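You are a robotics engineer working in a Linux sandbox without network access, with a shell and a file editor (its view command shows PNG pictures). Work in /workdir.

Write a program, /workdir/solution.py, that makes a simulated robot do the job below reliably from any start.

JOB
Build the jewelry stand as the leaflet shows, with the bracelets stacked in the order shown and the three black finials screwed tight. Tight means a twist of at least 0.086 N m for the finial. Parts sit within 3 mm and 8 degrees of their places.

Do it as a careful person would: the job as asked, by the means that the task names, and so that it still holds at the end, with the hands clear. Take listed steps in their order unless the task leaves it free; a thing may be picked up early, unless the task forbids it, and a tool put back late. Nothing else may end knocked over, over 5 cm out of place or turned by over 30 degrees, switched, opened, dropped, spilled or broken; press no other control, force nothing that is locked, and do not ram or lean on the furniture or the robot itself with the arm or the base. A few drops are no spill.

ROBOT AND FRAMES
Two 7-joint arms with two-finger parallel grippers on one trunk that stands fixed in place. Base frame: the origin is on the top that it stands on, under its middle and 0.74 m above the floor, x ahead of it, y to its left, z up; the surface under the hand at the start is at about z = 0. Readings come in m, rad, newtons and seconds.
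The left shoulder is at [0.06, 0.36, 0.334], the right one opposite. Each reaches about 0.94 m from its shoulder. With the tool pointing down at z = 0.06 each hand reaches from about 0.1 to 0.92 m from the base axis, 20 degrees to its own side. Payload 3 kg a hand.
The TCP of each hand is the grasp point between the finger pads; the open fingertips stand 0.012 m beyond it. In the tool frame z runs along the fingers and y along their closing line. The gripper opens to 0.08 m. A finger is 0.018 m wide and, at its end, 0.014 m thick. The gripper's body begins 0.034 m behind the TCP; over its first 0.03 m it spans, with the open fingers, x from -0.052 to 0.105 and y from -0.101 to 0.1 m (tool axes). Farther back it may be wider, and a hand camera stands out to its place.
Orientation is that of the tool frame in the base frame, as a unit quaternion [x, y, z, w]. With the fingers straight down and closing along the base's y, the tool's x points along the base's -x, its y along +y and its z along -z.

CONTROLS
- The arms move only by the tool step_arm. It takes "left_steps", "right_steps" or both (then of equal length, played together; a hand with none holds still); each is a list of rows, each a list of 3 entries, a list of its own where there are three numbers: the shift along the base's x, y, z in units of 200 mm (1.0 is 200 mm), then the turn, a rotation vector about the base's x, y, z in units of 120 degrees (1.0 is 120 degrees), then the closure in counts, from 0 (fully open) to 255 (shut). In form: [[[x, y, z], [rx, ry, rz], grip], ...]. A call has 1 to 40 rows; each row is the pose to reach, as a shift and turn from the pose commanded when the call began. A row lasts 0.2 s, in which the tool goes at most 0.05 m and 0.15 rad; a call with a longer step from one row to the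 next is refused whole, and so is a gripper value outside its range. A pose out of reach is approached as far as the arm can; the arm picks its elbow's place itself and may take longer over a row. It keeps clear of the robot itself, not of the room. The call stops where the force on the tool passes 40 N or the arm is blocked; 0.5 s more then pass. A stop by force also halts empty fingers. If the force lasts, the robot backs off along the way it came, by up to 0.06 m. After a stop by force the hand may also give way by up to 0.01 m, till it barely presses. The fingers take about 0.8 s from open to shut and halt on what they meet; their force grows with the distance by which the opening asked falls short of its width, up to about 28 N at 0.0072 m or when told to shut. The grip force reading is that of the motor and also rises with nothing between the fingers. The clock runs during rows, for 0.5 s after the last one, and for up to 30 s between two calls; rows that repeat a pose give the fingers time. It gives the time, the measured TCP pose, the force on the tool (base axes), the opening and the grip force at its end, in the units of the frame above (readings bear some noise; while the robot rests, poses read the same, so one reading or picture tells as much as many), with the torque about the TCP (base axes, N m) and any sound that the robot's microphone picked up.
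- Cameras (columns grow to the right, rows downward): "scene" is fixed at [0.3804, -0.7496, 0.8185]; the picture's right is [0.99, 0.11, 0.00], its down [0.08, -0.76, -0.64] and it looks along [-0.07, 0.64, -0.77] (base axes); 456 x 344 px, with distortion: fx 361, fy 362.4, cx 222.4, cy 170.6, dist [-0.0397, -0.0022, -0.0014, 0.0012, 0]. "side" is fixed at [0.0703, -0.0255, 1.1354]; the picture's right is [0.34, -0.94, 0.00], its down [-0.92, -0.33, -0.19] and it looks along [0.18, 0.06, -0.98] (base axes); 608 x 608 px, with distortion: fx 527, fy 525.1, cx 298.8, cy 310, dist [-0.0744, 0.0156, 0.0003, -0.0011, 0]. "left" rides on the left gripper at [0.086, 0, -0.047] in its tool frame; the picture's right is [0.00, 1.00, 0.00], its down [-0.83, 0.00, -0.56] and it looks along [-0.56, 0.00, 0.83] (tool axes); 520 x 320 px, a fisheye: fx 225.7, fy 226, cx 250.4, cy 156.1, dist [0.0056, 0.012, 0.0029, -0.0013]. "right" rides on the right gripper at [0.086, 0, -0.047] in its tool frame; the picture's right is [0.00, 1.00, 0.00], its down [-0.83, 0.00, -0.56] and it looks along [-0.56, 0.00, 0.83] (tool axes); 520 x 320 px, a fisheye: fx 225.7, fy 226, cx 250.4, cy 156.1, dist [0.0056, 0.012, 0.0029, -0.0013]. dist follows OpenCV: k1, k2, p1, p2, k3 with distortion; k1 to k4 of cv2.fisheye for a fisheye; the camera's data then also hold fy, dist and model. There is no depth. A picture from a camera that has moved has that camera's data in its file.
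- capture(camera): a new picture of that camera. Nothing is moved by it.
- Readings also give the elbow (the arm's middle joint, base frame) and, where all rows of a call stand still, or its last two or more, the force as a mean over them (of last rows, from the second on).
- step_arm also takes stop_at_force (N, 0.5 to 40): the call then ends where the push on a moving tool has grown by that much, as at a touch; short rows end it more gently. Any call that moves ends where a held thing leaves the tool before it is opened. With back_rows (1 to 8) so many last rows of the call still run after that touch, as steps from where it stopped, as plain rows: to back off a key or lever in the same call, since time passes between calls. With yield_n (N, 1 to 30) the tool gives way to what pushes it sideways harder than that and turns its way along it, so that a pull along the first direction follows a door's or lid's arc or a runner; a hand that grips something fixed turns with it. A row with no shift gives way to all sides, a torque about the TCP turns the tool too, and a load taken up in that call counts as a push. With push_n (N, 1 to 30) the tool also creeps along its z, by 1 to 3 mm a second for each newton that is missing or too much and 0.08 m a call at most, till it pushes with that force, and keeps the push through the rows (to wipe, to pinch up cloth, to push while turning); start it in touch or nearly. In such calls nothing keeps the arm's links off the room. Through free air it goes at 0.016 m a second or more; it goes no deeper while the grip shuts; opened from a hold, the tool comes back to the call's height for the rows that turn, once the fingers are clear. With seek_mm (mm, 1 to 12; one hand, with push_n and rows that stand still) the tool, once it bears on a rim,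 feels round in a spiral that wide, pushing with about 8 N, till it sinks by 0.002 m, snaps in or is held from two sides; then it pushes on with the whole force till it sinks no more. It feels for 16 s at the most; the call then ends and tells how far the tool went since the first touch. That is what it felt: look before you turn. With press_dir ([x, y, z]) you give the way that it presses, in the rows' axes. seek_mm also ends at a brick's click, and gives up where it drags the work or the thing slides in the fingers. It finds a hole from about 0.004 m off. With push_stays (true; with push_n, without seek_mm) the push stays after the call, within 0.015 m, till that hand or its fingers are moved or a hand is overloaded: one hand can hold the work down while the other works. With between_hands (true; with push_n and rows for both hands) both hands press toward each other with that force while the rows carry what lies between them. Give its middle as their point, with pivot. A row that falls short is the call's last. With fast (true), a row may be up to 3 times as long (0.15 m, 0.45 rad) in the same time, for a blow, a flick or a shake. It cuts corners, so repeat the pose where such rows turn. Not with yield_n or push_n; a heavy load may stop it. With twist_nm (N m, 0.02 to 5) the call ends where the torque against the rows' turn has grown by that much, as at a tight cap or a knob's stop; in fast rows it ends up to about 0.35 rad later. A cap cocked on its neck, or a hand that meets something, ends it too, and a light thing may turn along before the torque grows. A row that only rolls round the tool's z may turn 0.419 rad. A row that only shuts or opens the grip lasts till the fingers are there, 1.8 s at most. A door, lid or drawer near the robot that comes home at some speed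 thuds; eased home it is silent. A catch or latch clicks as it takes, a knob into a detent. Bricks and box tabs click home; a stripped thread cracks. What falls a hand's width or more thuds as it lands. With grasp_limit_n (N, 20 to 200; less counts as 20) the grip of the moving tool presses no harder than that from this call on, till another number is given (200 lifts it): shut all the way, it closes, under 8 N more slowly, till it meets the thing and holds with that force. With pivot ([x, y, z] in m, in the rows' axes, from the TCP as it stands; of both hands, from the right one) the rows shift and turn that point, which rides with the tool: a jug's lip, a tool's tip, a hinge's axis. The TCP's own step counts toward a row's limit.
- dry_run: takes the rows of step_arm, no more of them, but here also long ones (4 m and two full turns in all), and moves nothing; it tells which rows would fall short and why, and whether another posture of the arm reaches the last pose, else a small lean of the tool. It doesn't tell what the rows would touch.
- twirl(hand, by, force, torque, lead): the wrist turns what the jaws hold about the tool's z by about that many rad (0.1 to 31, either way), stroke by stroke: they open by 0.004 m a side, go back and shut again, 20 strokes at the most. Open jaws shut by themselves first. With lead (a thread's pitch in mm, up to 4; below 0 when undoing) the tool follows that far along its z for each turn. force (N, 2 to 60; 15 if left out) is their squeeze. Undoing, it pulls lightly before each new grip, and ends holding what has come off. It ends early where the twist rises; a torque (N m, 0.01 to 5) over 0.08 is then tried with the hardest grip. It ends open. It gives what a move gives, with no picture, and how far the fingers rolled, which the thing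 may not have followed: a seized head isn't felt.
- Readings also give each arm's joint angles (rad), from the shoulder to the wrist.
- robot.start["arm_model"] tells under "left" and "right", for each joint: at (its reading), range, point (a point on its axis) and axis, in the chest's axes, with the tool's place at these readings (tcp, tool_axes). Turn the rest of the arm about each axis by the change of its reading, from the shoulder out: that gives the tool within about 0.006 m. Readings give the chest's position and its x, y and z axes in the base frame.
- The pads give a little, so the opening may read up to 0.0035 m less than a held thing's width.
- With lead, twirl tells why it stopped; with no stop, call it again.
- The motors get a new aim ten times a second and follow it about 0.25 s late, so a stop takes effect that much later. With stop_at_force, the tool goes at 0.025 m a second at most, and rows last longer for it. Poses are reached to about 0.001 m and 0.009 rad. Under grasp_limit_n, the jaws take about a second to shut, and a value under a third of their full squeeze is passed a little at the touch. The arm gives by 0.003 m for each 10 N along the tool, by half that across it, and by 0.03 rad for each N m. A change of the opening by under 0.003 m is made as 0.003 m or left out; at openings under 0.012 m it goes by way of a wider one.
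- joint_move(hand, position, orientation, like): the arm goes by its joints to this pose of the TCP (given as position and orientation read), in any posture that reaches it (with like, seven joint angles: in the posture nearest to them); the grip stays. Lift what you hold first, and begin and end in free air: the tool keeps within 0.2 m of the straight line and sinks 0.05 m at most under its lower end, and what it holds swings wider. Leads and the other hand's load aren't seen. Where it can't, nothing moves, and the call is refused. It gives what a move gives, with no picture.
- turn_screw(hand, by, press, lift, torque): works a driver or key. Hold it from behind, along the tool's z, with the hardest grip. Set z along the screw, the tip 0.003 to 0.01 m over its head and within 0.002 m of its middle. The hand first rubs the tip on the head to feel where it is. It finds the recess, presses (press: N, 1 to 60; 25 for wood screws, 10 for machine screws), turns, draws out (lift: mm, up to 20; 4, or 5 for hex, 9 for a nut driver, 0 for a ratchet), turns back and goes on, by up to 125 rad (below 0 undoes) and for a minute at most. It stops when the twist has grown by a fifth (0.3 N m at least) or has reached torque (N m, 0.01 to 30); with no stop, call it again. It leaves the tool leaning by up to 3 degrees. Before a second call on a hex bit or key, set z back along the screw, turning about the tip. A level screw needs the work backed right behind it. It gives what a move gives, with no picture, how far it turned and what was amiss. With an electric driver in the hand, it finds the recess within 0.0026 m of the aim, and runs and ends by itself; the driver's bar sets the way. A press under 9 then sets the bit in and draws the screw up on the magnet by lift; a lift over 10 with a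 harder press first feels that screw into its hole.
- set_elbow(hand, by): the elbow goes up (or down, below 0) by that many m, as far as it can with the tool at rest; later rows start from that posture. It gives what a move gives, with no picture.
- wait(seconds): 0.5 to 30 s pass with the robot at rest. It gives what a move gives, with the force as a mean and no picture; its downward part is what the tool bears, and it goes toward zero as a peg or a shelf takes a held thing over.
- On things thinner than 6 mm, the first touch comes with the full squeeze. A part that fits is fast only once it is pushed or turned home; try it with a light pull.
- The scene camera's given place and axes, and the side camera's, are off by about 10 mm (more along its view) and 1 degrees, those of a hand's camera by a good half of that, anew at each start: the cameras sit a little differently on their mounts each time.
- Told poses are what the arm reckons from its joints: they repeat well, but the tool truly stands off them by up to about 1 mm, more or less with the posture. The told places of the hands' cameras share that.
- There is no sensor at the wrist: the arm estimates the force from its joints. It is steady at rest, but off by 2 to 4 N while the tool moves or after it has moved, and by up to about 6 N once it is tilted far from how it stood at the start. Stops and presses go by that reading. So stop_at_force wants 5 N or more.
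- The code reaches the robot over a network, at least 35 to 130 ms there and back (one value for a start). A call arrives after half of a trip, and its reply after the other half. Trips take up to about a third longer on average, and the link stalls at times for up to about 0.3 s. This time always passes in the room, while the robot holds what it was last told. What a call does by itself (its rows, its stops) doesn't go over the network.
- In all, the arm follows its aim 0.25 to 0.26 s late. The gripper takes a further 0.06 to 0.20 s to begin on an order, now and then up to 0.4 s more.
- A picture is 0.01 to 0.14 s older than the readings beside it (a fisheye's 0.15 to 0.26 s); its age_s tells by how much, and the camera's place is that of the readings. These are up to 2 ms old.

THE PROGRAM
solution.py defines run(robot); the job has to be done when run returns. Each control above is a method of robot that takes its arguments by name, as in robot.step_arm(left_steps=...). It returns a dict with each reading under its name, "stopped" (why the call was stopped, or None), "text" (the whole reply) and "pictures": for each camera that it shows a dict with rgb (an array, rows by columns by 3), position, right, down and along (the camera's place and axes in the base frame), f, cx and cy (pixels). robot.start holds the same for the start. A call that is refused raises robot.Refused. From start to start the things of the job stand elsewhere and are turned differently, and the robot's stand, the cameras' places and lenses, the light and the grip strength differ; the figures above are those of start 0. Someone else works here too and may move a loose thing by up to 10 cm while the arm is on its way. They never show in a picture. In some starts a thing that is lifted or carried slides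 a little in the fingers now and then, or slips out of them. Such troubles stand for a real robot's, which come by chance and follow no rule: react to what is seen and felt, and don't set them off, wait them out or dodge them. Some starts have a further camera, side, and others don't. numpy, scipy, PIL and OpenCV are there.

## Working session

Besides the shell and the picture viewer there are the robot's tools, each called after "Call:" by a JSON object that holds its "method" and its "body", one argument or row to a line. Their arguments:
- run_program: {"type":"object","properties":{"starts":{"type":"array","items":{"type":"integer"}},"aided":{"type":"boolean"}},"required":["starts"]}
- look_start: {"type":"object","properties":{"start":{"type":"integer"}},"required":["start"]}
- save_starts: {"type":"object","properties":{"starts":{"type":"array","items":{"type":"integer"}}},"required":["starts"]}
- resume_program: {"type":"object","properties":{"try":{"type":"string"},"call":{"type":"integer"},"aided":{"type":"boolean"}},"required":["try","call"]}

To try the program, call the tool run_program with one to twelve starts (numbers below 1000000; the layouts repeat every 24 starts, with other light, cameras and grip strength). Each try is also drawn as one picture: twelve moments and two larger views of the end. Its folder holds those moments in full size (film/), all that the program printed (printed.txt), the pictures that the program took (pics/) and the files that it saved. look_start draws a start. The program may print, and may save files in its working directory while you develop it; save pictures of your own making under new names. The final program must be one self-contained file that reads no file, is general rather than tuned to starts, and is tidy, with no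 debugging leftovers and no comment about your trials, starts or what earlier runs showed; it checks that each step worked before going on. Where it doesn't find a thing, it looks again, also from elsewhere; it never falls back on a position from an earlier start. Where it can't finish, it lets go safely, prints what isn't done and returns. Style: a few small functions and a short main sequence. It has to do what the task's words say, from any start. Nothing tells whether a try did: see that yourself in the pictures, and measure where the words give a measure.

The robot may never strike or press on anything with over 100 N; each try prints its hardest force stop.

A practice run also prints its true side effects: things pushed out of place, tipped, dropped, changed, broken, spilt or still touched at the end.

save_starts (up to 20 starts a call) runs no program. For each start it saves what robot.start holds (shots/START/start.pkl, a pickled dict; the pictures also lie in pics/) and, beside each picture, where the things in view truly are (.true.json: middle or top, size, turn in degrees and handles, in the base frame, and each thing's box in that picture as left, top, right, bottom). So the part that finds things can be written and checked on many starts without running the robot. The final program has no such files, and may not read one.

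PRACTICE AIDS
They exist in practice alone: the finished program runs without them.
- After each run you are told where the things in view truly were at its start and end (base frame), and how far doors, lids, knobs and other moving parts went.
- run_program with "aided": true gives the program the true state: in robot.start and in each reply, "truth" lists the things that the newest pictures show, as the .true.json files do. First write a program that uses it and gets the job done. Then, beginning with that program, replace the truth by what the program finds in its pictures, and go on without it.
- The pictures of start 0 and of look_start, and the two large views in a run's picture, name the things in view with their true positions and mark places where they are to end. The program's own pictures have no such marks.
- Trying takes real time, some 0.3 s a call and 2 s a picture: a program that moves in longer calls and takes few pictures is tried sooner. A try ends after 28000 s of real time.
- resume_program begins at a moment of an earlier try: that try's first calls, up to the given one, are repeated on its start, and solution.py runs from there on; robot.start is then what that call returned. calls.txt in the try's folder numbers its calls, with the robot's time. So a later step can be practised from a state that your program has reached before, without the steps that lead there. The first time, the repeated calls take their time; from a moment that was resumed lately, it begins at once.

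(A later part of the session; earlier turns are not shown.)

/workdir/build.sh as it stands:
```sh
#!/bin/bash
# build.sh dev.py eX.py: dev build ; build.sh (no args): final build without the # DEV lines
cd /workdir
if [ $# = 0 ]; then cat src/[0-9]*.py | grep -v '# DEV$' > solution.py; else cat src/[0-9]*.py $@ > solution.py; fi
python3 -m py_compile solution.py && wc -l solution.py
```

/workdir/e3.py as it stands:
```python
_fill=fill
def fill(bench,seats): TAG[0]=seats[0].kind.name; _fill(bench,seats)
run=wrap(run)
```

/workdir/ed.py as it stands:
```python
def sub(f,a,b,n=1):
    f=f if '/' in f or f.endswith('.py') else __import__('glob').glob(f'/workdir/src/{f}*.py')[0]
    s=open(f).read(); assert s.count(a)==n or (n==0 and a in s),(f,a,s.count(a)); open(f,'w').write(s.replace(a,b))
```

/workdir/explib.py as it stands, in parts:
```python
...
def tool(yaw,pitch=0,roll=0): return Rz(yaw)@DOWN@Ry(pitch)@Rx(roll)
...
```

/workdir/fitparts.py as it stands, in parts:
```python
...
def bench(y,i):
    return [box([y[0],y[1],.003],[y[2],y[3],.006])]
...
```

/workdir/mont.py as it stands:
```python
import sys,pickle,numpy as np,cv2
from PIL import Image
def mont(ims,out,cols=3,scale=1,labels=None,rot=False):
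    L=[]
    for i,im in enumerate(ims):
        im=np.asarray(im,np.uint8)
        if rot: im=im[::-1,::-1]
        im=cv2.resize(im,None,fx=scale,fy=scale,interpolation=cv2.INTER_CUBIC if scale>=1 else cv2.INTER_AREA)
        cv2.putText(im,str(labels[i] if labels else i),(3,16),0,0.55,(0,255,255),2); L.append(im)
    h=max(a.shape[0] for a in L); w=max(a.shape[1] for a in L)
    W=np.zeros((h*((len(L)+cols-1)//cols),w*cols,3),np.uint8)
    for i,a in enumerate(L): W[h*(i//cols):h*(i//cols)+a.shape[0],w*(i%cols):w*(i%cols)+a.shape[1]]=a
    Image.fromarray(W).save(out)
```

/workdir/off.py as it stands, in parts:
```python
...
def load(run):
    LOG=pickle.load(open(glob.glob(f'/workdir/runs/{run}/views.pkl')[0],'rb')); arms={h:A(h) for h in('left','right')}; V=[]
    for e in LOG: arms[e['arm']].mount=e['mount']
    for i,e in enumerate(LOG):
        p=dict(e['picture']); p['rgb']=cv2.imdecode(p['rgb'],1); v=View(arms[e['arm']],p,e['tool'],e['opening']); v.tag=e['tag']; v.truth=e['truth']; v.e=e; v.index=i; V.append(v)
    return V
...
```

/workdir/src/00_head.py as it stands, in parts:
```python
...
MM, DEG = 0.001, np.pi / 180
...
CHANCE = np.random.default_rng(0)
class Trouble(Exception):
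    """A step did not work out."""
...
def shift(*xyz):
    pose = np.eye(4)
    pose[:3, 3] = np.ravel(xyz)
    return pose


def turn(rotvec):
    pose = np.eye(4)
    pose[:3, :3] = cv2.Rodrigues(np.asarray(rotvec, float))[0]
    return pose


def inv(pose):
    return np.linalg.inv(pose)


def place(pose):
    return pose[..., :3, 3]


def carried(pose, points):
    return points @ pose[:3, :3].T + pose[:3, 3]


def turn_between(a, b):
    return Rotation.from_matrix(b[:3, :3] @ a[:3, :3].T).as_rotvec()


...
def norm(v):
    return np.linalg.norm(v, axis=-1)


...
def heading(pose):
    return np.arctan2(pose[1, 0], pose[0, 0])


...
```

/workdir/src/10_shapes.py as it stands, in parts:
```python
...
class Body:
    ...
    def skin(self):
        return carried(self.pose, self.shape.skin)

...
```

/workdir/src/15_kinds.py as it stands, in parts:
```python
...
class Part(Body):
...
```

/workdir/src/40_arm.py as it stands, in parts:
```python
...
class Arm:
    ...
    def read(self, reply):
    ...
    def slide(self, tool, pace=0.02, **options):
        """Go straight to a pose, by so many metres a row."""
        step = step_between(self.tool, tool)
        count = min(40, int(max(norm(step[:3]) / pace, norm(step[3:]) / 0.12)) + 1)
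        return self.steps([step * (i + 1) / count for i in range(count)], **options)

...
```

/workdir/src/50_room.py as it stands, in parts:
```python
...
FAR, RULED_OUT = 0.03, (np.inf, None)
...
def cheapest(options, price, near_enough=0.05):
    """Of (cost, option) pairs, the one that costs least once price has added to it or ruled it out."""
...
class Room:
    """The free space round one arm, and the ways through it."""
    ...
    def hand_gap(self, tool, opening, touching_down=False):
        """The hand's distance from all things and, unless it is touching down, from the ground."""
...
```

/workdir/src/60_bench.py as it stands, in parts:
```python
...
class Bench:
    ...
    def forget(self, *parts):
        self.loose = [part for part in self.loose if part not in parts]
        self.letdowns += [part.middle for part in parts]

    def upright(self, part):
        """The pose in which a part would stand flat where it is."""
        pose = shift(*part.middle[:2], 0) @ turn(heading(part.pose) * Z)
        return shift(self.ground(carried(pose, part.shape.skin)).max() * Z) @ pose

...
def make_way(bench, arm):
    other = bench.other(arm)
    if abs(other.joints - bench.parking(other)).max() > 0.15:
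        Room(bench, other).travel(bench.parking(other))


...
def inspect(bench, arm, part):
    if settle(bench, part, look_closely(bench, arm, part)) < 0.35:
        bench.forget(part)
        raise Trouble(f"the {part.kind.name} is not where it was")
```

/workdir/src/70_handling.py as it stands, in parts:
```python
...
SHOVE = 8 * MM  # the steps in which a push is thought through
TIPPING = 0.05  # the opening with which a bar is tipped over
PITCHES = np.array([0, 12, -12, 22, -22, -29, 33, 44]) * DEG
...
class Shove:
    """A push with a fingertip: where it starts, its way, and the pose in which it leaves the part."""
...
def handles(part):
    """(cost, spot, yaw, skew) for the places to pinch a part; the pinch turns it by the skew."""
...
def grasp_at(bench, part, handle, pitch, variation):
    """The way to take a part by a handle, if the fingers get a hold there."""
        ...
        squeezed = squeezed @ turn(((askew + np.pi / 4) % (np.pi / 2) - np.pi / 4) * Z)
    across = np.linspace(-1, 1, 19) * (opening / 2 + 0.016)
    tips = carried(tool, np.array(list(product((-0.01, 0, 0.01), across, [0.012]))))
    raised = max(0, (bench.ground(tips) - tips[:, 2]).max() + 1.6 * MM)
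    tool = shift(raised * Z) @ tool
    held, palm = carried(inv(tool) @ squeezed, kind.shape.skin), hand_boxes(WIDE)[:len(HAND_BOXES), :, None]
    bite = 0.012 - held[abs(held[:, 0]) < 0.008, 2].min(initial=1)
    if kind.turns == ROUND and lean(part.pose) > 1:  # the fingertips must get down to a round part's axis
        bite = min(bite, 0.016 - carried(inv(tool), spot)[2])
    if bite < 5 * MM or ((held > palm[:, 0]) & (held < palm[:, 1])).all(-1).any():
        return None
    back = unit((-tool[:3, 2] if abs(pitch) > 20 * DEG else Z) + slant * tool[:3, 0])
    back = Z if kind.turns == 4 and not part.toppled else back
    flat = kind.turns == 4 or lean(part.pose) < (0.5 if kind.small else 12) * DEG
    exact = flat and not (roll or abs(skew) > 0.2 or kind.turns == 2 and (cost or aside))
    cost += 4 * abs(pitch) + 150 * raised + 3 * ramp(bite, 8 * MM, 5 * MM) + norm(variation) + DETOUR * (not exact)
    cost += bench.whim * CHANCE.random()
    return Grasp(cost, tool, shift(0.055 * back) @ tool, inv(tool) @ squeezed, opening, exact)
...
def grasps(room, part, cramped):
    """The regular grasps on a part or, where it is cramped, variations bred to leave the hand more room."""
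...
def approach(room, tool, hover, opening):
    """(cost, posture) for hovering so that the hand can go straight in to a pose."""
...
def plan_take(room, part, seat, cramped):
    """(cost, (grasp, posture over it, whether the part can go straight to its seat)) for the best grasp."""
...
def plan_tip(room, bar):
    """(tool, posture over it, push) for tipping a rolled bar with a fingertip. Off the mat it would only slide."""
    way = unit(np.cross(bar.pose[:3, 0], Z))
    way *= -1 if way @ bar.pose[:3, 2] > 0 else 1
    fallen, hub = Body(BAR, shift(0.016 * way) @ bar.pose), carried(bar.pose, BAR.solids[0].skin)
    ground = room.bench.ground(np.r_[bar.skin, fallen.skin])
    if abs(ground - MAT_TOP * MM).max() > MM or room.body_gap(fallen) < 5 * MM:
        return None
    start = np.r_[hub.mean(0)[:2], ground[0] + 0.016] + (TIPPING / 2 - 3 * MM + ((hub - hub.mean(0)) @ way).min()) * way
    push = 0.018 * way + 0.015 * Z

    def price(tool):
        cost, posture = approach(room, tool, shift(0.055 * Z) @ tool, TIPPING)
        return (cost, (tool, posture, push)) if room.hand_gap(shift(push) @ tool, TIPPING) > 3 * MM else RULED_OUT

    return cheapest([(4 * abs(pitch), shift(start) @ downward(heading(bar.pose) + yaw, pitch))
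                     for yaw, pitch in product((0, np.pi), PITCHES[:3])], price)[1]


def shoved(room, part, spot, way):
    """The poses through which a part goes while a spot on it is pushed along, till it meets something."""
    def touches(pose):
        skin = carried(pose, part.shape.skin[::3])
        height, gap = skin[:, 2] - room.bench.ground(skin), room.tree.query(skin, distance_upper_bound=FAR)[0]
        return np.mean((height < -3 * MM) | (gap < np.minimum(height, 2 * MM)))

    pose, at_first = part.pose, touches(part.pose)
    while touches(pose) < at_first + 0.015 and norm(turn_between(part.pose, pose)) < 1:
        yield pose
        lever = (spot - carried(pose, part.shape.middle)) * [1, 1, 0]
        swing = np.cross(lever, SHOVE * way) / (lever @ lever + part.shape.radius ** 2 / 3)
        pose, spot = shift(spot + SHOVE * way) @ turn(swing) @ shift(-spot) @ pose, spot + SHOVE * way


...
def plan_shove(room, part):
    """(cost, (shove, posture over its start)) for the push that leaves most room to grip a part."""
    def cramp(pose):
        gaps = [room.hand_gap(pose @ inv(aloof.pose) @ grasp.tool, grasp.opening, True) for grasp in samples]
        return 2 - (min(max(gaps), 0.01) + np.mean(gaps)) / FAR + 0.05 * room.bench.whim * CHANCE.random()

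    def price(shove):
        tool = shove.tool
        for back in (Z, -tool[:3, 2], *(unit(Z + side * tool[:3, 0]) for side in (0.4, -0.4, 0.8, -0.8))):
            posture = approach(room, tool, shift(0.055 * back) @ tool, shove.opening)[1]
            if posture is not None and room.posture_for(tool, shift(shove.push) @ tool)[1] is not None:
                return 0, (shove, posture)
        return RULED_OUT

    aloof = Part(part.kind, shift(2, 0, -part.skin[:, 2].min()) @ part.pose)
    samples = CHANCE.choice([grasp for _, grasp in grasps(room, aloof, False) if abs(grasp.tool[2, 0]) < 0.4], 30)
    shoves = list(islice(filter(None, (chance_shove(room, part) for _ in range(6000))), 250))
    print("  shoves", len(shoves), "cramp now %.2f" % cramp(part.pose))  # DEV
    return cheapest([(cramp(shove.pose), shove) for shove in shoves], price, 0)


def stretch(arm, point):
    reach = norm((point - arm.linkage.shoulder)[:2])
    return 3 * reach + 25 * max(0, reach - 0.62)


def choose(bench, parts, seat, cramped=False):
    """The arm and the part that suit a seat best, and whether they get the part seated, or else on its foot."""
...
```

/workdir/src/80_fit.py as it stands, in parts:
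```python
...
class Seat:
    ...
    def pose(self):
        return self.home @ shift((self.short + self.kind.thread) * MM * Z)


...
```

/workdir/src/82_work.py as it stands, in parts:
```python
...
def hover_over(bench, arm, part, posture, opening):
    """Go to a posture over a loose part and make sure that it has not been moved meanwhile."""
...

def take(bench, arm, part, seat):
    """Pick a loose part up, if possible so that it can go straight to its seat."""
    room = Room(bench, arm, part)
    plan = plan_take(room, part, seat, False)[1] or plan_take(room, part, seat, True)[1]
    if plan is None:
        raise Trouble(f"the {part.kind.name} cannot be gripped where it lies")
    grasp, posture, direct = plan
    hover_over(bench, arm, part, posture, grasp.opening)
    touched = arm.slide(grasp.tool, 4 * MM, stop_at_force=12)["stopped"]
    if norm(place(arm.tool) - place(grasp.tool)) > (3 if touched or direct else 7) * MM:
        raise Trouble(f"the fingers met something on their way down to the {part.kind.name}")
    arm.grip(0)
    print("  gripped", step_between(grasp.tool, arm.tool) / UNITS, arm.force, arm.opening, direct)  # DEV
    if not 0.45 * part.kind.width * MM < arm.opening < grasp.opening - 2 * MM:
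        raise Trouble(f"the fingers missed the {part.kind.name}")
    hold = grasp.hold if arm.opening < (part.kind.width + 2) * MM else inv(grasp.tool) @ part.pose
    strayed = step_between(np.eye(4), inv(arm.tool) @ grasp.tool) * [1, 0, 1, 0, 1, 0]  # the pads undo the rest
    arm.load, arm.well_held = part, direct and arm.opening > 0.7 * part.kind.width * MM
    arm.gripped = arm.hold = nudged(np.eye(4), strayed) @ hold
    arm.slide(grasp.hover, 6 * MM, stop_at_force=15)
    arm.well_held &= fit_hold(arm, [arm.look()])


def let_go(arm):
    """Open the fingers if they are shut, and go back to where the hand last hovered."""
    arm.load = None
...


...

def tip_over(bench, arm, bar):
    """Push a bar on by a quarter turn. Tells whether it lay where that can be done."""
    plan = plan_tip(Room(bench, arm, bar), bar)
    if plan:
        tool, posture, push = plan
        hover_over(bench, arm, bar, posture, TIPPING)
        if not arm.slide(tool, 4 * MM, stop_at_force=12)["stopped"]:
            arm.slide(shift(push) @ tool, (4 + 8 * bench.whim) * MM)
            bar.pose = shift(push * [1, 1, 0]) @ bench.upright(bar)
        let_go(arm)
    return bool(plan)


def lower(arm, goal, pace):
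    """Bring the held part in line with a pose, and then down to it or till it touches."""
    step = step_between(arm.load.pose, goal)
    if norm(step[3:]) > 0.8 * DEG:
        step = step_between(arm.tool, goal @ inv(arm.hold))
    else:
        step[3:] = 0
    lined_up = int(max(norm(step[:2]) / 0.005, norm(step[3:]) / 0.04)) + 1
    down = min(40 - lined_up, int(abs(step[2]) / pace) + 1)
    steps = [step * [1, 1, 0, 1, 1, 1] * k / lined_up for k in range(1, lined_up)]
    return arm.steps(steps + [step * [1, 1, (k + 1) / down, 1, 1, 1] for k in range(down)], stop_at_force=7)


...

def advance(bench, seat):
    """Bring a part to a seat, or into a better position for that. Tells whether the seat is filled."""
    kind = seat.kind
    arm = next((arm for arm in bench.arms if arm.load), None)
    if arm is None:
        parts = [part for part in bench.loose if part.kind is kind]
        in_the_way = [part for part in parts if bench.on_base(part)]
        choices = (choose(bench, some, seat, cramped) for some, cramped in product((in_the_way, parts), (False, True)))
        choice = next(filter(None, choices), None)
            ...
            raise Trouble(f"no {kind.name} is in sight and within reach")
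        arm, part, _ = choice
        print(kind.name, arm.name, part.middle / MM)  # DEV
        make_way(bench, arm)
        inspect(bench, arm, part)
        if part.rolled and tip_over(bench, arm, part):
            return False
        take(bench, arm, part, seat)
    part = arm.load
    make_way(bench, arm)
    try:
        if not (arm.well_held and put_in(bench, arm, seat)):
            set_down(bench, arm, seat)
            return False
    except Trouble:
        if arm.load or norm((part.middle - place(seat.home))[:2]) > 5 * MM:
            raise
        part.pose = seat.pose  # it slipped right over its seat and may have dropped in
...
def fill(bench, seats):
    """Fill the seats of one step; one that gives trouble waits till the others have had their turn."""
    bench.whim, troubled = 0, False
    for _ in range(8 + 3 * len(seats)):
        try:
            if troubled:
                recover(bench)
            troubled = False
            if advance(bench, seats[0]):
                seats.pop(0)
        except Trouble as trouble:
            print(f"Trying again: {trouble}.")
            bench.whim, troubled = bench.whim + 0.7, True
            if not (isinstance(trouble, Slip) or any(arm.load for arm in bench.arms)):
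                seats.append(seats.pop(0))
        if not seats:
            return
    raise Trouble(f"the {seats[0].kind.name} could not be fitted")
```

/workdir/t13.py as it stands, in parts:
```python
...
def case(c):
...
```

```bash
cd /workdir && grep -n "MAT\b\|MAT_TOP\|LEAFLET\|SHEET\|RACKS\|WALLS\|HOLDER" src/10_shapes.py | head -20; grep -n "settle\|Trying\|Not done" runs/034_start78/printed.txt | tail -12; python - <<'EOF'
from t13 import *
r,b,p,seat=case('78')
print(b.mat.pose[:3,3],heading(b.mat.pose)/DEG, b.leaflets[0].pose[:3,3],heading(b.leaflets[0].pose)/DEG, b.base.pose[:3,3])
print(carried(inv(b.mat.pose),p.middle), carried(inv(b.leaflets[0].pose),p.middle))
L=pickle.load(open('runs/034_start78/views.pkl','rb')); print(len(L))
EOF
ls runs/034_start78 runs/034_start78/film | head -30
```

```text
94:MAT_TOP, MARBLE_TOP = 6, 18
99:HOLDER_SLOTS = [(85, 200), (85, 255), (85, 310)]
117:MAT = Shape("mat", [block(280, 800, 0, MAT_TOP)], step=4)
118:RACKS = Shape("wood", [block(33, 148, MAT_TOP, 24, 85, 255)]
119:              + [block(130, 8, MAT_TOP, 14, -50, y) for y in (205, 275)], step=2)
120:WALLS = Shape("wall", [block(1000, 10, 0, 900, -100, 650), block(10, 1300, 0, 900, 370)], step=12)
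121:SHEET = [(x, y, z) for x, z in ((0, 5), (3, 3), (145, 265), (148, 263)) for y in (-210, 210)]
122:LEAFLET = Shape("marble", [SHEET, block(4, 410, 0, 255, 146)], [SHEET], step=4, fused=True)
191:Trying again: the tall post slipped out of the fingers.
195:Trying again: no tall post is in sight and within reach.
199:Trying again: no tall post is in sight and within reach.
203:Trying again: no tall post is in sight and within reach.
207:Trying again: no tall post is in sight and within reach.
211:Trying again: no tall post is in sight and within reach.
215:Trying again: no tall post is in sight and within reach.
219:Trying again: no tall post is in sight and within reach.
223:Trying again: no tall post is in sight and within reach.
227:Trying again: no tall post is in sight and within reach.
231:Trying again: no tall post is in sight and within reach.
232:Not done: the tall post could not be fitted. Still to be fitted: tall post, medium post, short post, bar, finial.
[ 0.3  0.1 -0. ] 0.13890735529262097 [ 0.5  0.1 -0. ] -0.5502338698064245 [0.3 0.1 0. ]
[0.1 0.  0. ] [-0. -0.  0.]
280
runs/034_start78:
calls.txt
film
film.png
pics
printed.txt
solution.py
views.pkl

runs/034_start78/film:
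00_0s.png
01_47s.png
02_109s.png
03_172s.png
04_287s.png
05_444s.png
06_613s.png
07_841s.png
08_1038s.png
09_1290s.png
10_1508s.png
11_1851s.png
```

View /workdir/runs/034_start78/film.png

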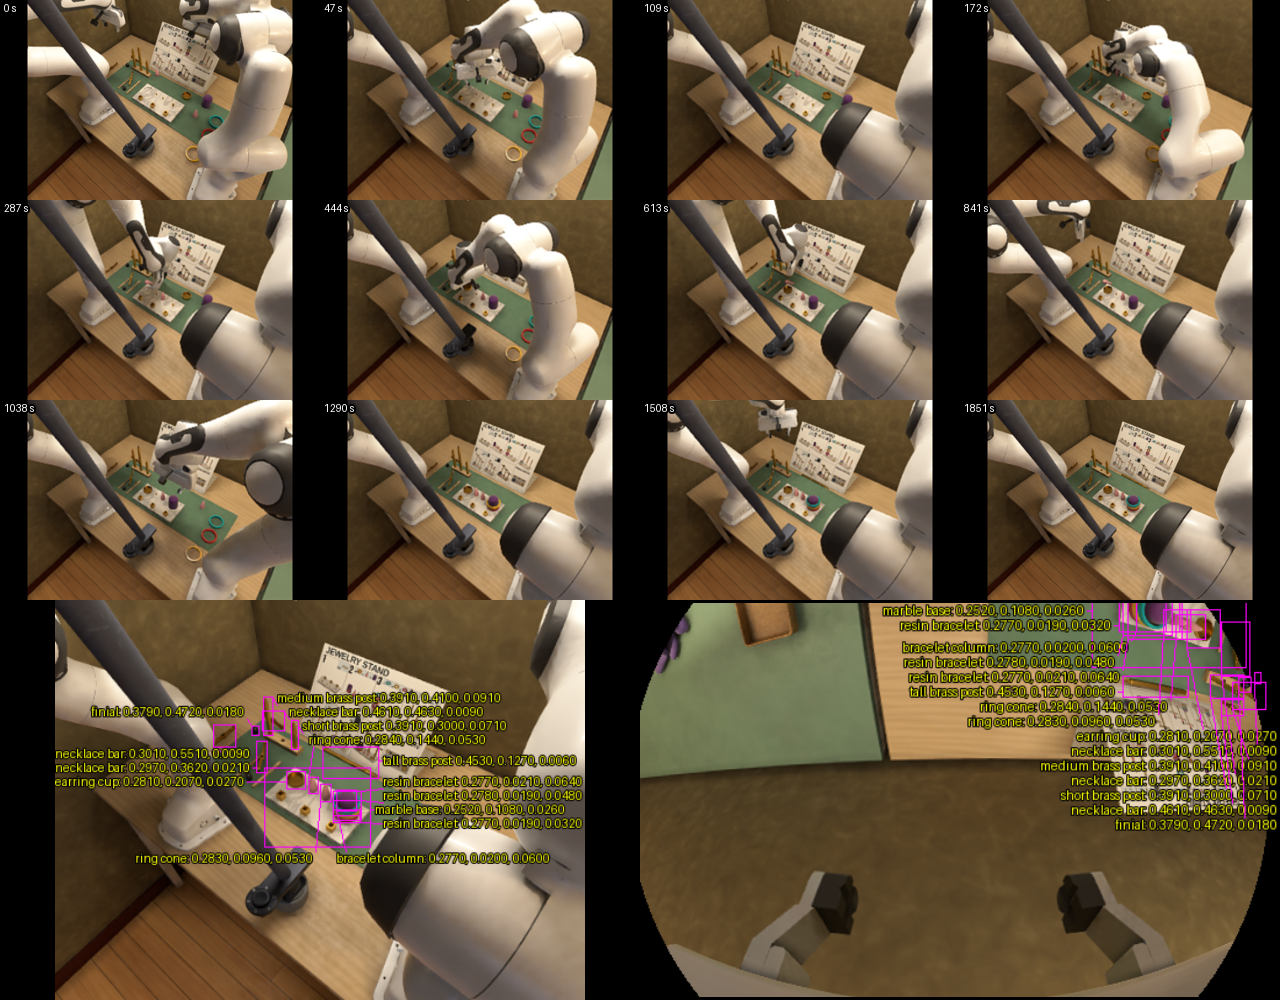

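```bash
cd /workdir && python - <<'EOF'
from t13 import *
np.set_printoptions(precision=1,suppress=True)
r,b,p,seat=case('78')
print(b.mat.pose[:3,3]*1e3, b.leaflets[0].pose[:3,3]*1e3, b.base.pose[:3,3]*1e3)
print(carried(inv(b.mat.pose),p.middle)*1e3, carried(inv(b.leaflets[0].pose),p.middle)*1e3)
EOF
sed -n 183,196p runs/034_start78/printed.txt | cut -c1-220; sed -n 94,150p src/10_shapes.py
```

```text
[307.   99.5  -0. ] [465.  143.1  -0.1] [252.2 108.2   6. ]
[146.1  27.2   6. ] [-11.9 -16.2   6. ]
  carrier fit 0.80 [-0.14  0.61  0.08] v211
  seated v211 sure 0.34 [-0.29  0.8   0.46  0.01 -0.12  0.33] 
  carrier fit 0.74 [-0.03 -0.73  0.64] v212
  seated v212 sure 0.20 [ 0.07  1.31  0.85  0.28 -0.47  0.93] 
tall post left [391.36 354.68 111.  ]
  hover v218 sure 0.41 pitch -0
  gripped [-0.    0.48 -0.22 -0.   -0.46 -0.25] [-0.1  0.6  0.9] 0.012 True
  hold v219 fit 0.76 alt 0.69 w 12.0 [ 0.03 -0.49  1.    0.22  0.36 -0.02] 
Trying again: the tall post slipped out of the fingers.
  base gain 0.00 [ 1.09 -0.58  0.    0.    0.    0.44]
  stock tall 0.09 medi 0.73 shor 0.62 bar 0.76 bar 0.76 bar 0.54 fini 0.66 fini 0.48 fini 0.49
  seen tall post 0.02 [392. 300. 126.] 0; 0.27 [460. 127.   2.] 92; 0.03 [457. 240.   2.] 91; 0.03 [457.  15.   8.] 87;
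Trying again: no tall post is in sight and within reach.
  base gain 0.00 [ 0.71 -1.01  0.    0.    0.    0.24]
MAT_TOP, MARBLE_TOP = 6, 18
SOCKETS = {"tall": (-90, 48), "medium": (0, 48), "short": (90, 48)}
POST_LENGTHS = {"tall": 210, "medium": 170, "short": 130}
COLUMN_PEG, CONE_PEGS, RECESS = (-88, -26), [(-12, -32), (36, -32)], (98, -28)
BRACELET_ORDER = ["red", "yellow", "teal"]
HOLDER_SLOTS = [(85, 200), (85, 255), (85, 310)]

SLAB = Shape("marble", [block(276, 140, 0, MARBLE_TOP)], step=4)
FITTINGS = ([block(21, 21, MARBLE_TOP, 40, *at) for at in SOCKETS.values()]
            + [lathed([(6, MARBLE_TOP), (6, 34.5)], *COLUMN_PEG)]
            + [lathed([(4, MARBLE_TOP), (4, 28)], *at) for at in CONE_PEGS])
BASE = Shape("marble", [block(276, 140, 0, MARBLE_TOP)] + FITTINGS, step=2.5,
             rims=[square_rim(13, 40, *at) for at in SOCKETS.values()] + [round_rim(28.3, MARBLE_TOP, *RECESS)])
COLUMN = Shape("purple", [lathed([(27, 0), (27, 58), (24.7, 66), (20.3, 70), (15, 72)])], step=3)
CONE = Shape("pink", [lathed([(14, 0), (14, 14), (4.1, 56), (2, 58)])])
CUP = Shape("brass", [lathed([(25.8, 0), (27, 1.2), (27, 18)])], [round_rim(23.4, 18)], step=2.5)
BRACELETS = {colour: bracelet_shape(colour) for colour in BRACELET_ORDER}
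POSTS = {size: post_shape(length) for size, length in POST_LENGTHS.items()}
BAR = Shape("brass", [block(18, 18, 0, 10)] + [block(47, 9.4, 0, 10, x) for x in (-32.5, 32.5)]
            + [block(6, 9.4, 10, 18, x) for x in (-53, 53)], [square_rim(9.4, 10)])
FINIAL = Shape("black", [lathed([(11.9, 0), (11.9, 13.5), (10, 18.5), (6.8, 21.5), (3.5, 23)])])

# The work place, drawn from the middle of the mat: post holder, two rails and the walls.
MAT = Shape("mat", [block(280, 800, 0, MAT_TOP)], step=4)
RACKS = Shape("wood", [block(33, 148, MAT_TOP, 24, 85, 255)]
              + [block(130, 8, MAT_TOP, 14, -50, y) for y in (205, 275)], step=2)
WALLS = Shape("wall", [block(1000, 10, 0, 900, -100, 650), block(10, 1300, 0, 900, 370)], step=12)
SHEET = [(x, y, z) for x, z in ((0, 5), (3, 3), (145, 265), (148, 263)) for y in (-210, 210)]
LEAFLET = Shape("marble", [SHEET, block(4, 410, 0, 255, 146)], [SHEET], step=4, fused=True)

# The robot's fixed parts: the feet of its arms and the camera mast between them.
FEET = Shape("robot", [lathed([(74, 0), (74, 30), (58, 140), (58, 260)], 60, y)
                       + block(170, 170, 0, 30, -10, y) for y in (-360, 360)]
             + [lathed([(50, 0), (50, 60)], 30), block(130, 50, 60, 130, 20),
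                block(60, 60, 130, 131, 0) + block(60, 60, 900, 901, -250)], step=6)
FINGER = Shape("robot", [block(21, 17, -7, 13.5, 0, 7), block(21, 12, -8, -7, 0, 10) + block(24, 25, -36, -20, 0, 15)])
PALM = Shape("robot", [block(50, 210, -35, -33) + block(66, 210, -100, -60)], step=10)


@dataclass(eq=False)
class Body:
    shape: Shape
    pose: np.ndarray

    @property
    def middle(self):
        return carried(self.pose, self.shape.middle)

    @property
    def skin(self):
        return carried(self.pose, self.shape.skin)

    def hides(self, eye, points):
        back = inv(self.pose)
        return self.shape.hides(carried(back, eye), carried(back, points))
```

```bash
cd /workdir && cat > _e.py <<'EOF'
from ed import sub
sub('70','''    while touches(pose) < at_first + 0.015 and norm(turn_between(part.pose, pose)) < 1:
        yield pose
        lever = (spot - carried(pose, part.shape.middle)) * [1, 1, 0]
        swing = np.cross(lever, SHOVE * way) / (lever @ lever + part.shape.radius ** 2 / 3)
        pose, spot = shift(spot + SHOVE * way) @ turn(swing) @ shift(-spot) @ pose, spot + SHOVE * way
''','''    while pose is not None and norm(turn_between(part.pose, pose)) < 1:
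        yield pose
        lever = (spot - carried(pose, part.shape.middle)) * [1, 1, 0]
        swing = np.cross(lever, SHOVE * way) / (lever @ lever + part.shape.radius ** 2 / 3)
        tries = [shift(spot + SHOVE * way + np.cross(way, aside * Z)) @ turn(share * swing) @ shift(-spot) @ pose
                 for share, aside in ((1, 0), (0, 0), (0, 0.6 * MM), (0, -0.6 * MM))]
        pose, spot = next((pose for pose in tries if touches(pose) < at_first + 0.015), None), spot + SHOVE * way
''')
sub('70','''        gaps = [room.hand_gap(pose @ inv(aloof.pose) @ grasp.tool, grasp.opening, True) for grasp in samples]
''','''        moved = Part(part.kind, pose)
        ways = product([handle for handle in handles(moved) if not handle[3]][:16], PITCHES[[0, 3, 4]])
        tried = [grasp_at(room.bench, moved, *way, np.zeros(6)) for way in ways]
        gaps = [room.hand_gap(grasp.tool, grasp.opening, True) if grasp else -FAR for grasp in tried]
''')
sub('70','''    aloof = Part(part.kind, shift(2, 0, -part.skin[:, 2].min()) @ part.pose)
    samples = CHANCE.choice([grasp for _, grasp in grasps(room, aloof, False) if abs(grasp.tool[2, 0]) < 0.4], 30)
''','')
sub('70','min(bite, 0.016 - carried','min(bite, 0.015 - carried')
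sub('70','if bite < 5 * MM or','if bite < 4 * MM or')
EOF
python _e.py; grep -n "^ROUND" src/*.py; ./build.sh dev.py e3.py; time python t13.py 78 24 12 5 2>&1 | tail -30
```

```text
src/10_shapes.py:93:ROUND = 24
2036 solution.py
== 78 tall post [453. 127.   6.] lean 90
  shoves 56 cramp now 4.01
left shove 2.51 (array([454.4, 229. ,  21.6]), np.float64(0.014), array([  -2.2, -188. ,    0. ]), np.float64(0.13217632912801144)) 6+6 s
  shoves 45 cramp now 4.01
right shove 2.54 (array([431.2, 203.4,  21.9]), np.float64(0.08), array([   4.7, -179.9,    0. ]), np.float64(-0.15265468973405869)) 6+6 s
== 24 finial [ 451.9 -178.9   17.7] lean 87
left grasp cramped 1 cost 17.7 pitch 45 open 38 h 12 False 5 s
  shoves 64 cramp now 2.58
right shove 2.27 (array([ 423.4, -236.3,   40.4]), np.float64(0.08), array([25.8, 11. ,  0. ]), np.float64(-7.707606914743569)) 6+9 s
== 12 bar [472.   2.  15.] lean 90
  shoves 14 cramp now 3.28
left shove 3.28 (array([431.3, 103.7,  27.6]), np.float64(0.08), array([  1., -20.,   0.]), np.float64(0.025195738696003313)) 13+8 s
  shoves 23 cramp now 3.28
right shove 3.38 (array([410.2,  99.9,  28.7]), np.float64(0.08), array([  6.4, -18.9,   0. ]), np.float64(0.5380087321039241)) 13+10 s
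== 5 bar [462. -31.  15.] lean 0
  shoves 27 cramp now 3.27
left shove inf None 12+9 s
  shoves 21 cramp now 3.27
right shove inf None 11+9 s
real	2m9.707s
user	2m9.571s
sys	0m0.236s
```

```bash
cd /workdir && grep -h "gripped" runs/034_start*/printed.txt runs/033_start*/printed.txt | python -c "
import sys,re,numpy as np
F=[]
for l in sys.stdin:
    m=re.findall(r'\[([^\]]*)\]',l)
    if len(m)>=2: F.append(np.array(m[1].split(),float))
F=np.array(F); n=np.linalg.norm(F,axis=1); print(len(F),np.percentile(n,[50,90,99]).round(1)); print(F[np.argsort(-n)[:14]])
"; grep -n "gripped" runs/034_start73/printed.txt | tail -8; cat cap.py | head -30
```

```text
558 [2.  3.7 9.6]
[[11.1 -9.6  7. ]
 [ 0.5 -3.7 12.9]
 [-1.2 -1.4 10.4]
 [ 2.  -2.2 10.1]
 [-1.5 -2.1  9.9]
 [ 1.3  1.2  9.4]
 [ 1.5  2.1  9.2]
 [ 0.2 -4.1  8.3]
 [ 1.8  0.   8.9]
 [ 3.1  4.8  7. ]
 [ 1.1  0.7  8.8]
 [ 0.6 -1.8  8.2]
 [ 3.8  6.3  2. ]
 [-0.6 -2.4  6.8]]
167:  gripped [ 4.11 -5.49  5.01 -0.16 -0.09 -0.14] [11.1 -9.6  7. ] 0.0257 False
176:  gripped [-0.33  0.44 -0.42  0.29  0.04 -0.1 ] [ 0.2 -2.1 -1.5] 0.0 False
183:  gripped [ 0.45  0.28 -0.25 -0.14 -0.1  -0.33] [ 0.2 -2.  -1.5] 0.0 False
190:  gripped [ 2.35  2.63 -0.24 -0.07 -0.19 -0.93] [3.8 6.3 2. ] 0.0187 False
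204:  gripped [ 0.07 -0.11 -0.01  0.1  -0.01  0.08] [ 0.  -1.5 -1.2] 0.0175 True
212:  gripped [ 0.41 -0.03 -0.3  -0.34 -0.06 -0.03] [2.6 3.  1.8] 0.0223 True
220:  gripped [-0.26 -0.45 -0.9   0.14 -0.04 -0.04] [-1.1  2.2  0.8] 0.0227 True
228:  gripped [-0.33 -0.62  0.7  -0.   -0.    0.36] [-0.1  0.2  0.7] 0.023 True
# cap.py RUN t0 t1 [scale] : captures of a final-build run between two robot times
import sys,glob,numpy as np
from PIL import Image
from mont import mont
run=sys.argv[1]; ims=[];lab=[]
F=sorted((f for f in glob.glob(f'runs/{run}/pics/*.png') if '/000_' not in f),key=lambda f:int(f.split('/')[-1].split('_')[0]))
for f,(n,t,*_) in zip(F,[l.split() for l in open(f'runs/{run}/calls.txt') if 'capture' in l]):
    if float(sys.argv[2])<=float(t)<=float(sys.argv[3]): ims.append(np.array(Image.open(f).convert('RGB'))); lab.append(f'{n} t{t}')
mont(ims,'/tmp/a.png',4,float(sys.argv[4]) if len(sys.argv)>4 else .75,lab)
```

```bash
cd /workdir && cat > _e.py <<'EOF'
from ed import sub
sub('70','if not handle[3]][:16], PITCHES','if not handle[3]], PITCHES')
sub('70','for _ in range(6000))), 250))','for _ in range(12000))), 120))')
# tipping as a shove
sub('70','''    """(tool, posture over it, push) for tipping a rolled bar with a fingertip. Off the mat it would only slide."""''',
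 '''    """(shove, posture over its start) for tipping a rolled bar by a quarter turn. Off the mat it would only slide."""''')
sub('70','''    push = 0.018 * way + 0.015 * Z

    def price(tool):
        cost, posture = approach(room, tool, shift(0.055 * Z) @ tool, TIPPING)
        return (cost, (tool, posture, push)) if room.hand_gap(shift(push) @ tool, TIPPING) > 3 * MM else RULED_OUT
''','''    push, pose = 0.018 * way + 0.015 * Z, shift(0.018 * way) @ room.bench.upright(bar)

    def price(tool):
        cost, posture = approach(room, tool, shift(0.055 * Z) @ tool, TIPPING)
        clear = room.hand_gap(shift(push) @ tool, TIPPING) > 3 * MM
        return (cost, (Shove(tool, TIPPING, push, pose), posture)) if clear else RULED_OUT
''')
s=open('src/82_work.py').read()
a=s.index('def tip_over('); b=s.index('def lower(')
s=s[:a]+'''def push(bench, arm, part, shove, posture):
    """Push a loose part with a fingertip."""
    hover_over(bench, arm, part, posture, shove.opening)
    if not arm.slide(shove.tool, 4 * MM, stop_at_force=9)["stopped"]:
        arm.slide(shift(shove.push) @ shove.tool, 4 * MM, stop_at_force=7)
        print("  pushed", shove.push / MM, place(arm.tool - shove.tool) / MM, arm.force)  # DEV
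        part.pose = shove.pose
        if not shove.push[2]:
            arm.slide(shove.tool, 8 * MM, stop_at_force=9)
    let_go(arm)


def push_free(bench, part):
    """Push a part that no hand can grip to where there is more room."""
    def price(arm):
        cost, plan = plan_shove(Room(bench, arm, part, parked=True), part)
        return cost, plan and (arm, part, *plan)

    plan = cheapest([(0.1 * stretch(arm, part.middle), arm) for arm in bench.arms], price)[1]
    if plan is None:
        bench.forget(part)
        raise Trouble(f"the {part.kind.name} cannot be gripped where it lies")
    make_way(bench, plan[0])
    push(bench, *plan)


'''+s[b:]
a=s.index('def advance('); b=s.index('    part = arm.load\n    make_way')
s=s[:a]+'''def pick_out(bench, seat):
    """The arm and the part to go for next. What has fallen on the base comes first."""
    parts = [part for part in bench.loose if part.kind is seat.kind]
    if not parts:
        raise Trouble(f"no {seat.kind.name} is in sight")
    for some, cramped in product((list(filter(bench.on_base, parts)), parts), (False, True)):
        choice = choose(bench, some, seat, cramped)
        if choice:
            return choice[:2]
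    return min(bench.arms, key=lambda arm: stretch(arm, parts[0].middle) + bench.whim * CHANCE.random()), parts[0]


def fetch(bench, seat):
    """Pick up a part for a seat and give the arm that holds it, or else bring one into a better position."""
    arm, part = pick_out(bench, seat)
    print(seat.kind.name, arm.name, part.middle / MM)  # DEV
    make_way(bench, arm)
    inspect(bench, arm, part)
    room = Room(bench, arm, part)
    plan = part.rolled and plan_tip(room, part)
    if plan:
        return push(bench, arm, part, *plan)
    plan = plan_take(room, part, seat, False)[1] or plan_take(room, part, seat, True)[1]
    if plan:
        take(bench, arm, part, *plan)
    elif not choose(bench, [part], seat, True):
        push_free(bench, part)
    return arm if arm.load else None


def advance(bench, seat):
    """Bring a part to a seat, or into a better position for that. Tells whether the seat is filled."""
    kind = seat.kind
    arm = next((arm for arm in bench.arms if arm.load), None) or fetch(bench, seat)
    if arm is None:
        return False
'''+s[b:]
open('src/82_work.py','w').write(s)
sub('82','''def take(bench, arm, part, seat):
    """Pick a loose part up, if possible so that it can go straight to its seat."""
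    room = Room(bench, arm, part)
    plan = plan_take(room, part, seat, False)[1] or plan_take(room, part, seat, True)[1]
    if plan is None:
        raise Trouble(f"the {part.kind.name} cannot be gripped where it lies")
    grasp, posture, direct = plan
''','''def take(bench, arm, part, grasp, posture, direct):
    """Pick a loose part up, and see whether it is held so that it can go straight to its seat."""
''')
sub('82','''    if not 0.45 * part.kind.width * MM < arm.opening < grasp.opening - 2 * MM:
        raise Trouble(f"the fingers missed the {part.kind.name}")''','''    if norm(arm.force[:2]) > 10 or not 0.45 * part.kind.width * MM < arm.opening < grasp.opening - 2 * MM:
        raise Trouble(f"the fingers missed the {part.kind.name}")''')
sub('82','range(8 + 3 * len(seats))','range(12 + 3 * len(seats))')
EOF
python _e.py; ./build.sh dev.py e3.py; cat src/20_vision.py src/80_fit.py | sed -n 1,200p
```

```text
2062 solution.py
# ------------------------------------------------------------------ pictures

def ramp(value, none, full):
    return np.clip((value - none) / (full - none), 0, 1)


class View:
    """A picture of a hand's camera, with the pose of the tool that took it."""

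    def __init__(self, arm, picture, tool, opening):
        self.arm, self.picture, self.tool, self.opening = arm, picture, tool, opening
        self.light = cv2.GaussianBlur((np.float32(picture["rgb"]) / 255) ** 2.2, (0, 0), 0.6)
        self.maps = {}

    @property
    def eye(self):
        return self.tool @ self.arm.mount

    def pixels(self, points):
        lens, local = self.picture, carried(inv(self.eye), points)
        angle = np.arctan2(norm(local[:, :2]), local[:, 2])
        spread = angle * np.polyval([*lens["dist"][::-1], 1], np.minimum(angle, 1.5) ** 2)
        return unit(local[:, :2]) * spread[:, None] * [lens["f"], lens["fy"]] + [lens["cx"], lens["cy"]]

    def sees(self, points, others=()):
        """Which points lie in the picture with neither the hand nor another body in front."""
        lens, pixels = self.picture, self.pixels(points)
        shown = (((pixels > 3) & (pixels < np.subtract(self.light.shape[1::-1], 4))).all(1)
                 & (norm(pixels - [lens["cx"], lens["cy"]]) < 1.06 * lens["f"]))
        hand = [Body(FINGER, self.tool @ turn(side * Z) @ shift(0, self.opening / 2, 0)) for side in (0, np.pi)]
        for body in [*hand, Body(PALM, self.tool), *others]:
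            shown[shown] = ~body.hides(place(self.eye), points[shown])
        return shown

    def likeness(self, colour):
        """How well each pixel agrees with a material's colour, from 0 to 1."""
        if colour not in self.maps:
            r, g, b = np.log(255 * self.light ** (1 / 2.2) + 8).transpose(2, 0, 1)
            red, yellow = r - g, g - b
            mat = (red < -0.03) & (red > -0.3) & (yellow > 0.15) & (g > 4.3)
            if mat.sum() > 2000:
                red, yellow = red - np.median(red[mat]) - 0.13, yellow - np.median(yellow[mat]) + 0.30
            bright = np.maximum(r, g)
            lit = ramp(bright - np.percentile(bright, 70), -1.0, -0.5)
            gold = ramp(yellow, 0.48, 0.75) * ramp(red, -0.08, 0.02) * ramp(red, 0.95, 0.75)
            self.maps[colour] = np.float32({
                "mat": ramp(red, 0.1, -0.05) * ramp(red, -0.45, -0.3) * ramp(yellow, 0.12, 0.2),
                "marble": ramp(red, -0.08, -0.02) * ramp(red, 0.26, 0.19) * ramp(yellow, 0.32, 0.23) * lit,
                "brass": np.maximum(gold, 0.5 * ramp(g, 5.45, 5.55)),
                "yellow": gold,
                "red": ramp(red, 0.45, 0.8) * ramp(yellow, -0.15, 0) * ramp(red - yellow, 0.1, 0.3),
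                "teal": ramp(red, -0.22, -0.5),
                "pink": ramp(red - yellow, 0, 0.15) * ramp(red, 0.15, 0.27) * ramp(red, 0.75, 0.6)
                * ramp(yellow, -0.15, -0.05),
                "purple": ramp(red - yellow, 0, 0.25) * ramp(yellow + 0.25 * lit, 0.25, 0.1),
                "black": ramp(bright - np.percentile(bright, 70), -0.65, -1.0) * ramp(red, -0.06, 0.02)
                * ramp(red, 0.45, 0.3) * ramp(yellow, 0.55, 0.4) * ramp(yellow, -0.15, -0.05),
            }[colour])
        return self.maps[colour]


def sampled(image, pixels):
    pixels = np.float32(pixels)
    return cv2.remap(image, pixels[..., 0], pixels[..., 1], cv2.INTER_CUBIC)


def coloured(points, colour, views, others=()):
    """How well the points agree with a colour in the views that see them."""
    values = np.concatenate([sampled(view.likeness(colour), view.pixels(points)[None])[0][view.sees(points, others)]
                             for view in views])
    return values.sum() / max(1, len(values))


def agreement(points, colour, views, others):
    """For each of a table of points, how well the views that see it agree on a colour there."""
    total, weight = 0, 0.3
    for view in views:
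        shown = view.sees(points.reshape(-1, 3), others).reshape(points.shape[:2])
        pixels = view.pixels(points.reshape(-1, 3)).reshape(*shown.shape, 2)
        total, weight = total + shown * sampled(view.likeness(colour), pixels), weight + shown
    return total / weight


def edge_matches(body, view, reach, by_colour, others):
    """Points on the body's edges, how far out (px) the picture has each edge, how clearly, and its length."""
    points, along, out = body.shape.edges_seen(carried(inv(body.pose), place(view.eye)), by_colour)
    points, along, out = carried(body.pose, points), along @ body.pose[:3, :3].T, out @ body.pose[:3, :3].T
    shown = view.sees(points, others)
    if not shown.any():
        return np.zeros((0, 3)), np.zeros((0, 3)), np.zeros(0), np.zeros(0), np.zeros(0)
    points, along, out = points[shown], along[shown], out[shown]
    pixels = view.pixels(points)
    rates = np.stack([(view.pixels(points + 1e-5 * axis) - pixels) / 1e-5 for axis in (X, Y, Z)], axis=2)
    tangent = unit(np.einsum("nij,nj->ni", rates, along))
    normal = tangent[:, ::-1] * [1, -1]
    normal *= np.where(np.einsum("ni,nij,nj->n", normal, rates, out) < 0, -1, 1)[:, None]

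    offsets = np.arange(-reach - 2, reach + 2.1, 0.5)
    image = view.likeness(body.shape.colour) if by_colour else view.light
    profile = sum(sampled(image, (pixels + k * tangent)[:, None] + offsets[:, None] * normal[:, None])
                  for k in (-1, 0, 1)) / 3
    if by_colour:
        strength, offsets = (profile[:, :-4] - profile[:, 4:]) / 0.3, offsets[2:-2]
    else:
        level = np.sqrt(profile.mean((1, 2)) + 0.003)[:, None]
        strength, offsets = norm(profile[:, 2:] - profile[:, :-2]) / level / 0.05, offsets[1:-1]
    before, at, after = strength[:, :-2], strength[:, 1:-1], strength[:, 2:]
    peaks = np.sqrt(at.clip(0)) * (at >= before) * (at >= after) * np.exp(-0.7 * (offsets[1:-1] / reach) ** 2)
    best = np.arange(len(points)), peaks.argmax(1)
    between = (before[best] - after[best]) / (before[best] - 2 * at[best] + after[best] - 1e-9)
    return (points, np.einsum("ni,nij->nj", normal, rates), offsets[1:-1][best[1]] + 0.25 * between.clip(-1, 1),
            ramp(at[best], 0.25, 1) * (peaks[best] > 0), norm(along))


def refine(body, views, doubt, by_colour=(), by_edges=(3, 2, 2, 1.5), others=(), mount=False, axes=None):
    """Move the body, and if asked the camera on its mount, till its edges lie on those in the views.

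    doubt is how far the pose may be off: mm along and degrees about the given axes. The other
    figures are the search widths (px) of the rounds. Gives the share of edges that were found.
    """
    first, arm, found = body.pose, views[0].arm, 0.0
    others = [other for other in others if other is not body]
    spread = np.r_[np.multiply(doubt, [MM] * 3 + [DEG] * 3), [0.02 if mount else 1e-7] * 6]
    axes = shift(place(first)) if axes is None else axes
    stiffness = np.kron(np.eye(4), axes[:3, :3]) / spread
    stiffness[3:6] += np.cross(np.eye(3), place(axes) - place(first)) @ stiffness[:3]
    stiffness = stiffness @ stiffness.T
    for colour, reach in [(True, r) for r in by_colour] + [(False, r) for r in by_edges]:
        rows, gaps, clarity, telling = [], [], [], []
        for view in views:
            points, rate, gap, clear, length = edge_matches(body, view, reach, colour, others)
            rows.append(np.c_[rate, np.cross(points - place(body.pose), rate), -rate @ view.tool[:3, :3],
                              -np.cross(points - place(view.eye), rate) @ view.tool[:3, :3]])
            gaps, clarity = np.r_[gaps, gap], np.r_[clarity, clear]
            telling = np.r_[telling, 1 / length.clip(0.008, 0.06)]
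        if len(gaps) < 12:
            return 0.0
        rows, step = np.concatenate(rows), np.zeros(12)
        pull = stiffness @ np.r_[step_between(body.pose, first), np.zeros(6)]
        for scale in np.geomspace(1, 0.22, 7) * reach:
            weights = 0.5 * clarity / (1 + ((gaps - rows @ step) / scale) ** 2) / max(1, reach / 2) ** 2
            step = np.linalg.solve((rows.T * weights) @ rows + stiffness, (rows.T * weights) @ gaps + pull)
        body.pose = nudged(body.pose, step[:6])
        if mount:
            arm.mount = nudged(arm.mount, step[6:])
        found = np.average(clarity * np.exp(-0.5 * ((gaps - rows @ step) / 0.7) ** 2), weights=telling)
    return found


def evidence(body, views, doubt, by_edges, others):
    """Refine a body's pose, and tell by its edges and its colour how surely it is there, from 0 to 1."""
    return refine(body, views, doubt, (), by_edges, others) ** 2 * coloured(body.skin, body.shape.colour, views, others)


CELL = 2 * MM
FLOOR = np.mgrid[-0.06:0.66:CELL, -0.8:0.9:CELL].transpose(1, 2, 0)
FLOOR_POINTS = FLOOR @ [X, Y]


def floor_map(views, colour, height, others):
    """The likeness of a colour at a height over the table, as the views that see each spot agree on it."""
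    points = FLOOR_POINTS + np.multiply.outer(height, Z)
    total, weight = 0, 0.02
    for view in views:
        coarse = points[::2, ::2].reshape(-1, 3)
        trust = view.sees(coarse, others) * unit(place(view.eye) - coarse)[:, 2] ** 2
        trust = cv2.resize(trust.reshape(points[::2, ::2].shape[:2]), FLOOR.shape[1::-1])
        pixels = view.pixels(points.reshape(-1, 3)).reshape(FLOOR.shape)
        total, weight = total + trust * sampled(view.likeness(colour), pixels), weight + trust
    return np.float32(total / weight)


def footprint_matches(floor, shape, rest, yaws, count):
    """The best places for a shape that rests so, at any of the yaws: (score, pose), best first."""
    half, scores = int(shape.radius / CELL) + 9, []
    for yaw in yaws:
        mask = np.zeros((2 * half + 1,) * 2, np.uint8)
        for solid in shape.solids:
            cells = carried(turn(yaw * Z) @ rest, solid.skin - shape.middle)[:, 1::-1] / CELL + half
            cv2.fillConvexPoly(mask, cv2.convexHull(np.int32(cells.round())), 1)
        apart = cv2.distanceTransform(1 - mask, cv2.DIST_L2, 3)
        border = (apart > 2) & (apart < 7)
        scores.append(cv2.filter2D(floor, -1, np.float32(mask / mask.sum() - border / border.sum()),
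                                   borderType=cv2.BORDER_CONSTANT))
    best, which, matches = np.max(scores, axis=0), np.argmax(scores, axis=0), []
    height = -carried(rest, shape.skin - shape.middle)[:, 2].min()
    for _ in range(count):
        cell = np.unravel_index(best.argmax(), best.shape)
        pose = shift(*FLOOR[cell], height) @ turn(yaws[which[cell]] * Z) @ rest @ shift(-shape.middle)
        matches.append((best[cell], pose))
        taken = np.zeros(best.shape, np.uint8)
        cells = (carried(pose, shape.skin)[:, :2] - FLOOR[0, 0]) / CELL
        cv2.fillConvexPoly(taken, cv2.convexHull(np.int32(cells[:, ::-1].round())), 1)
        best[cv2.dilate(taken, np.ones((9, 9))) > 0] = -1
    return matches


# ------------------------------------------------------------------ the leaflet

@dataclass
```

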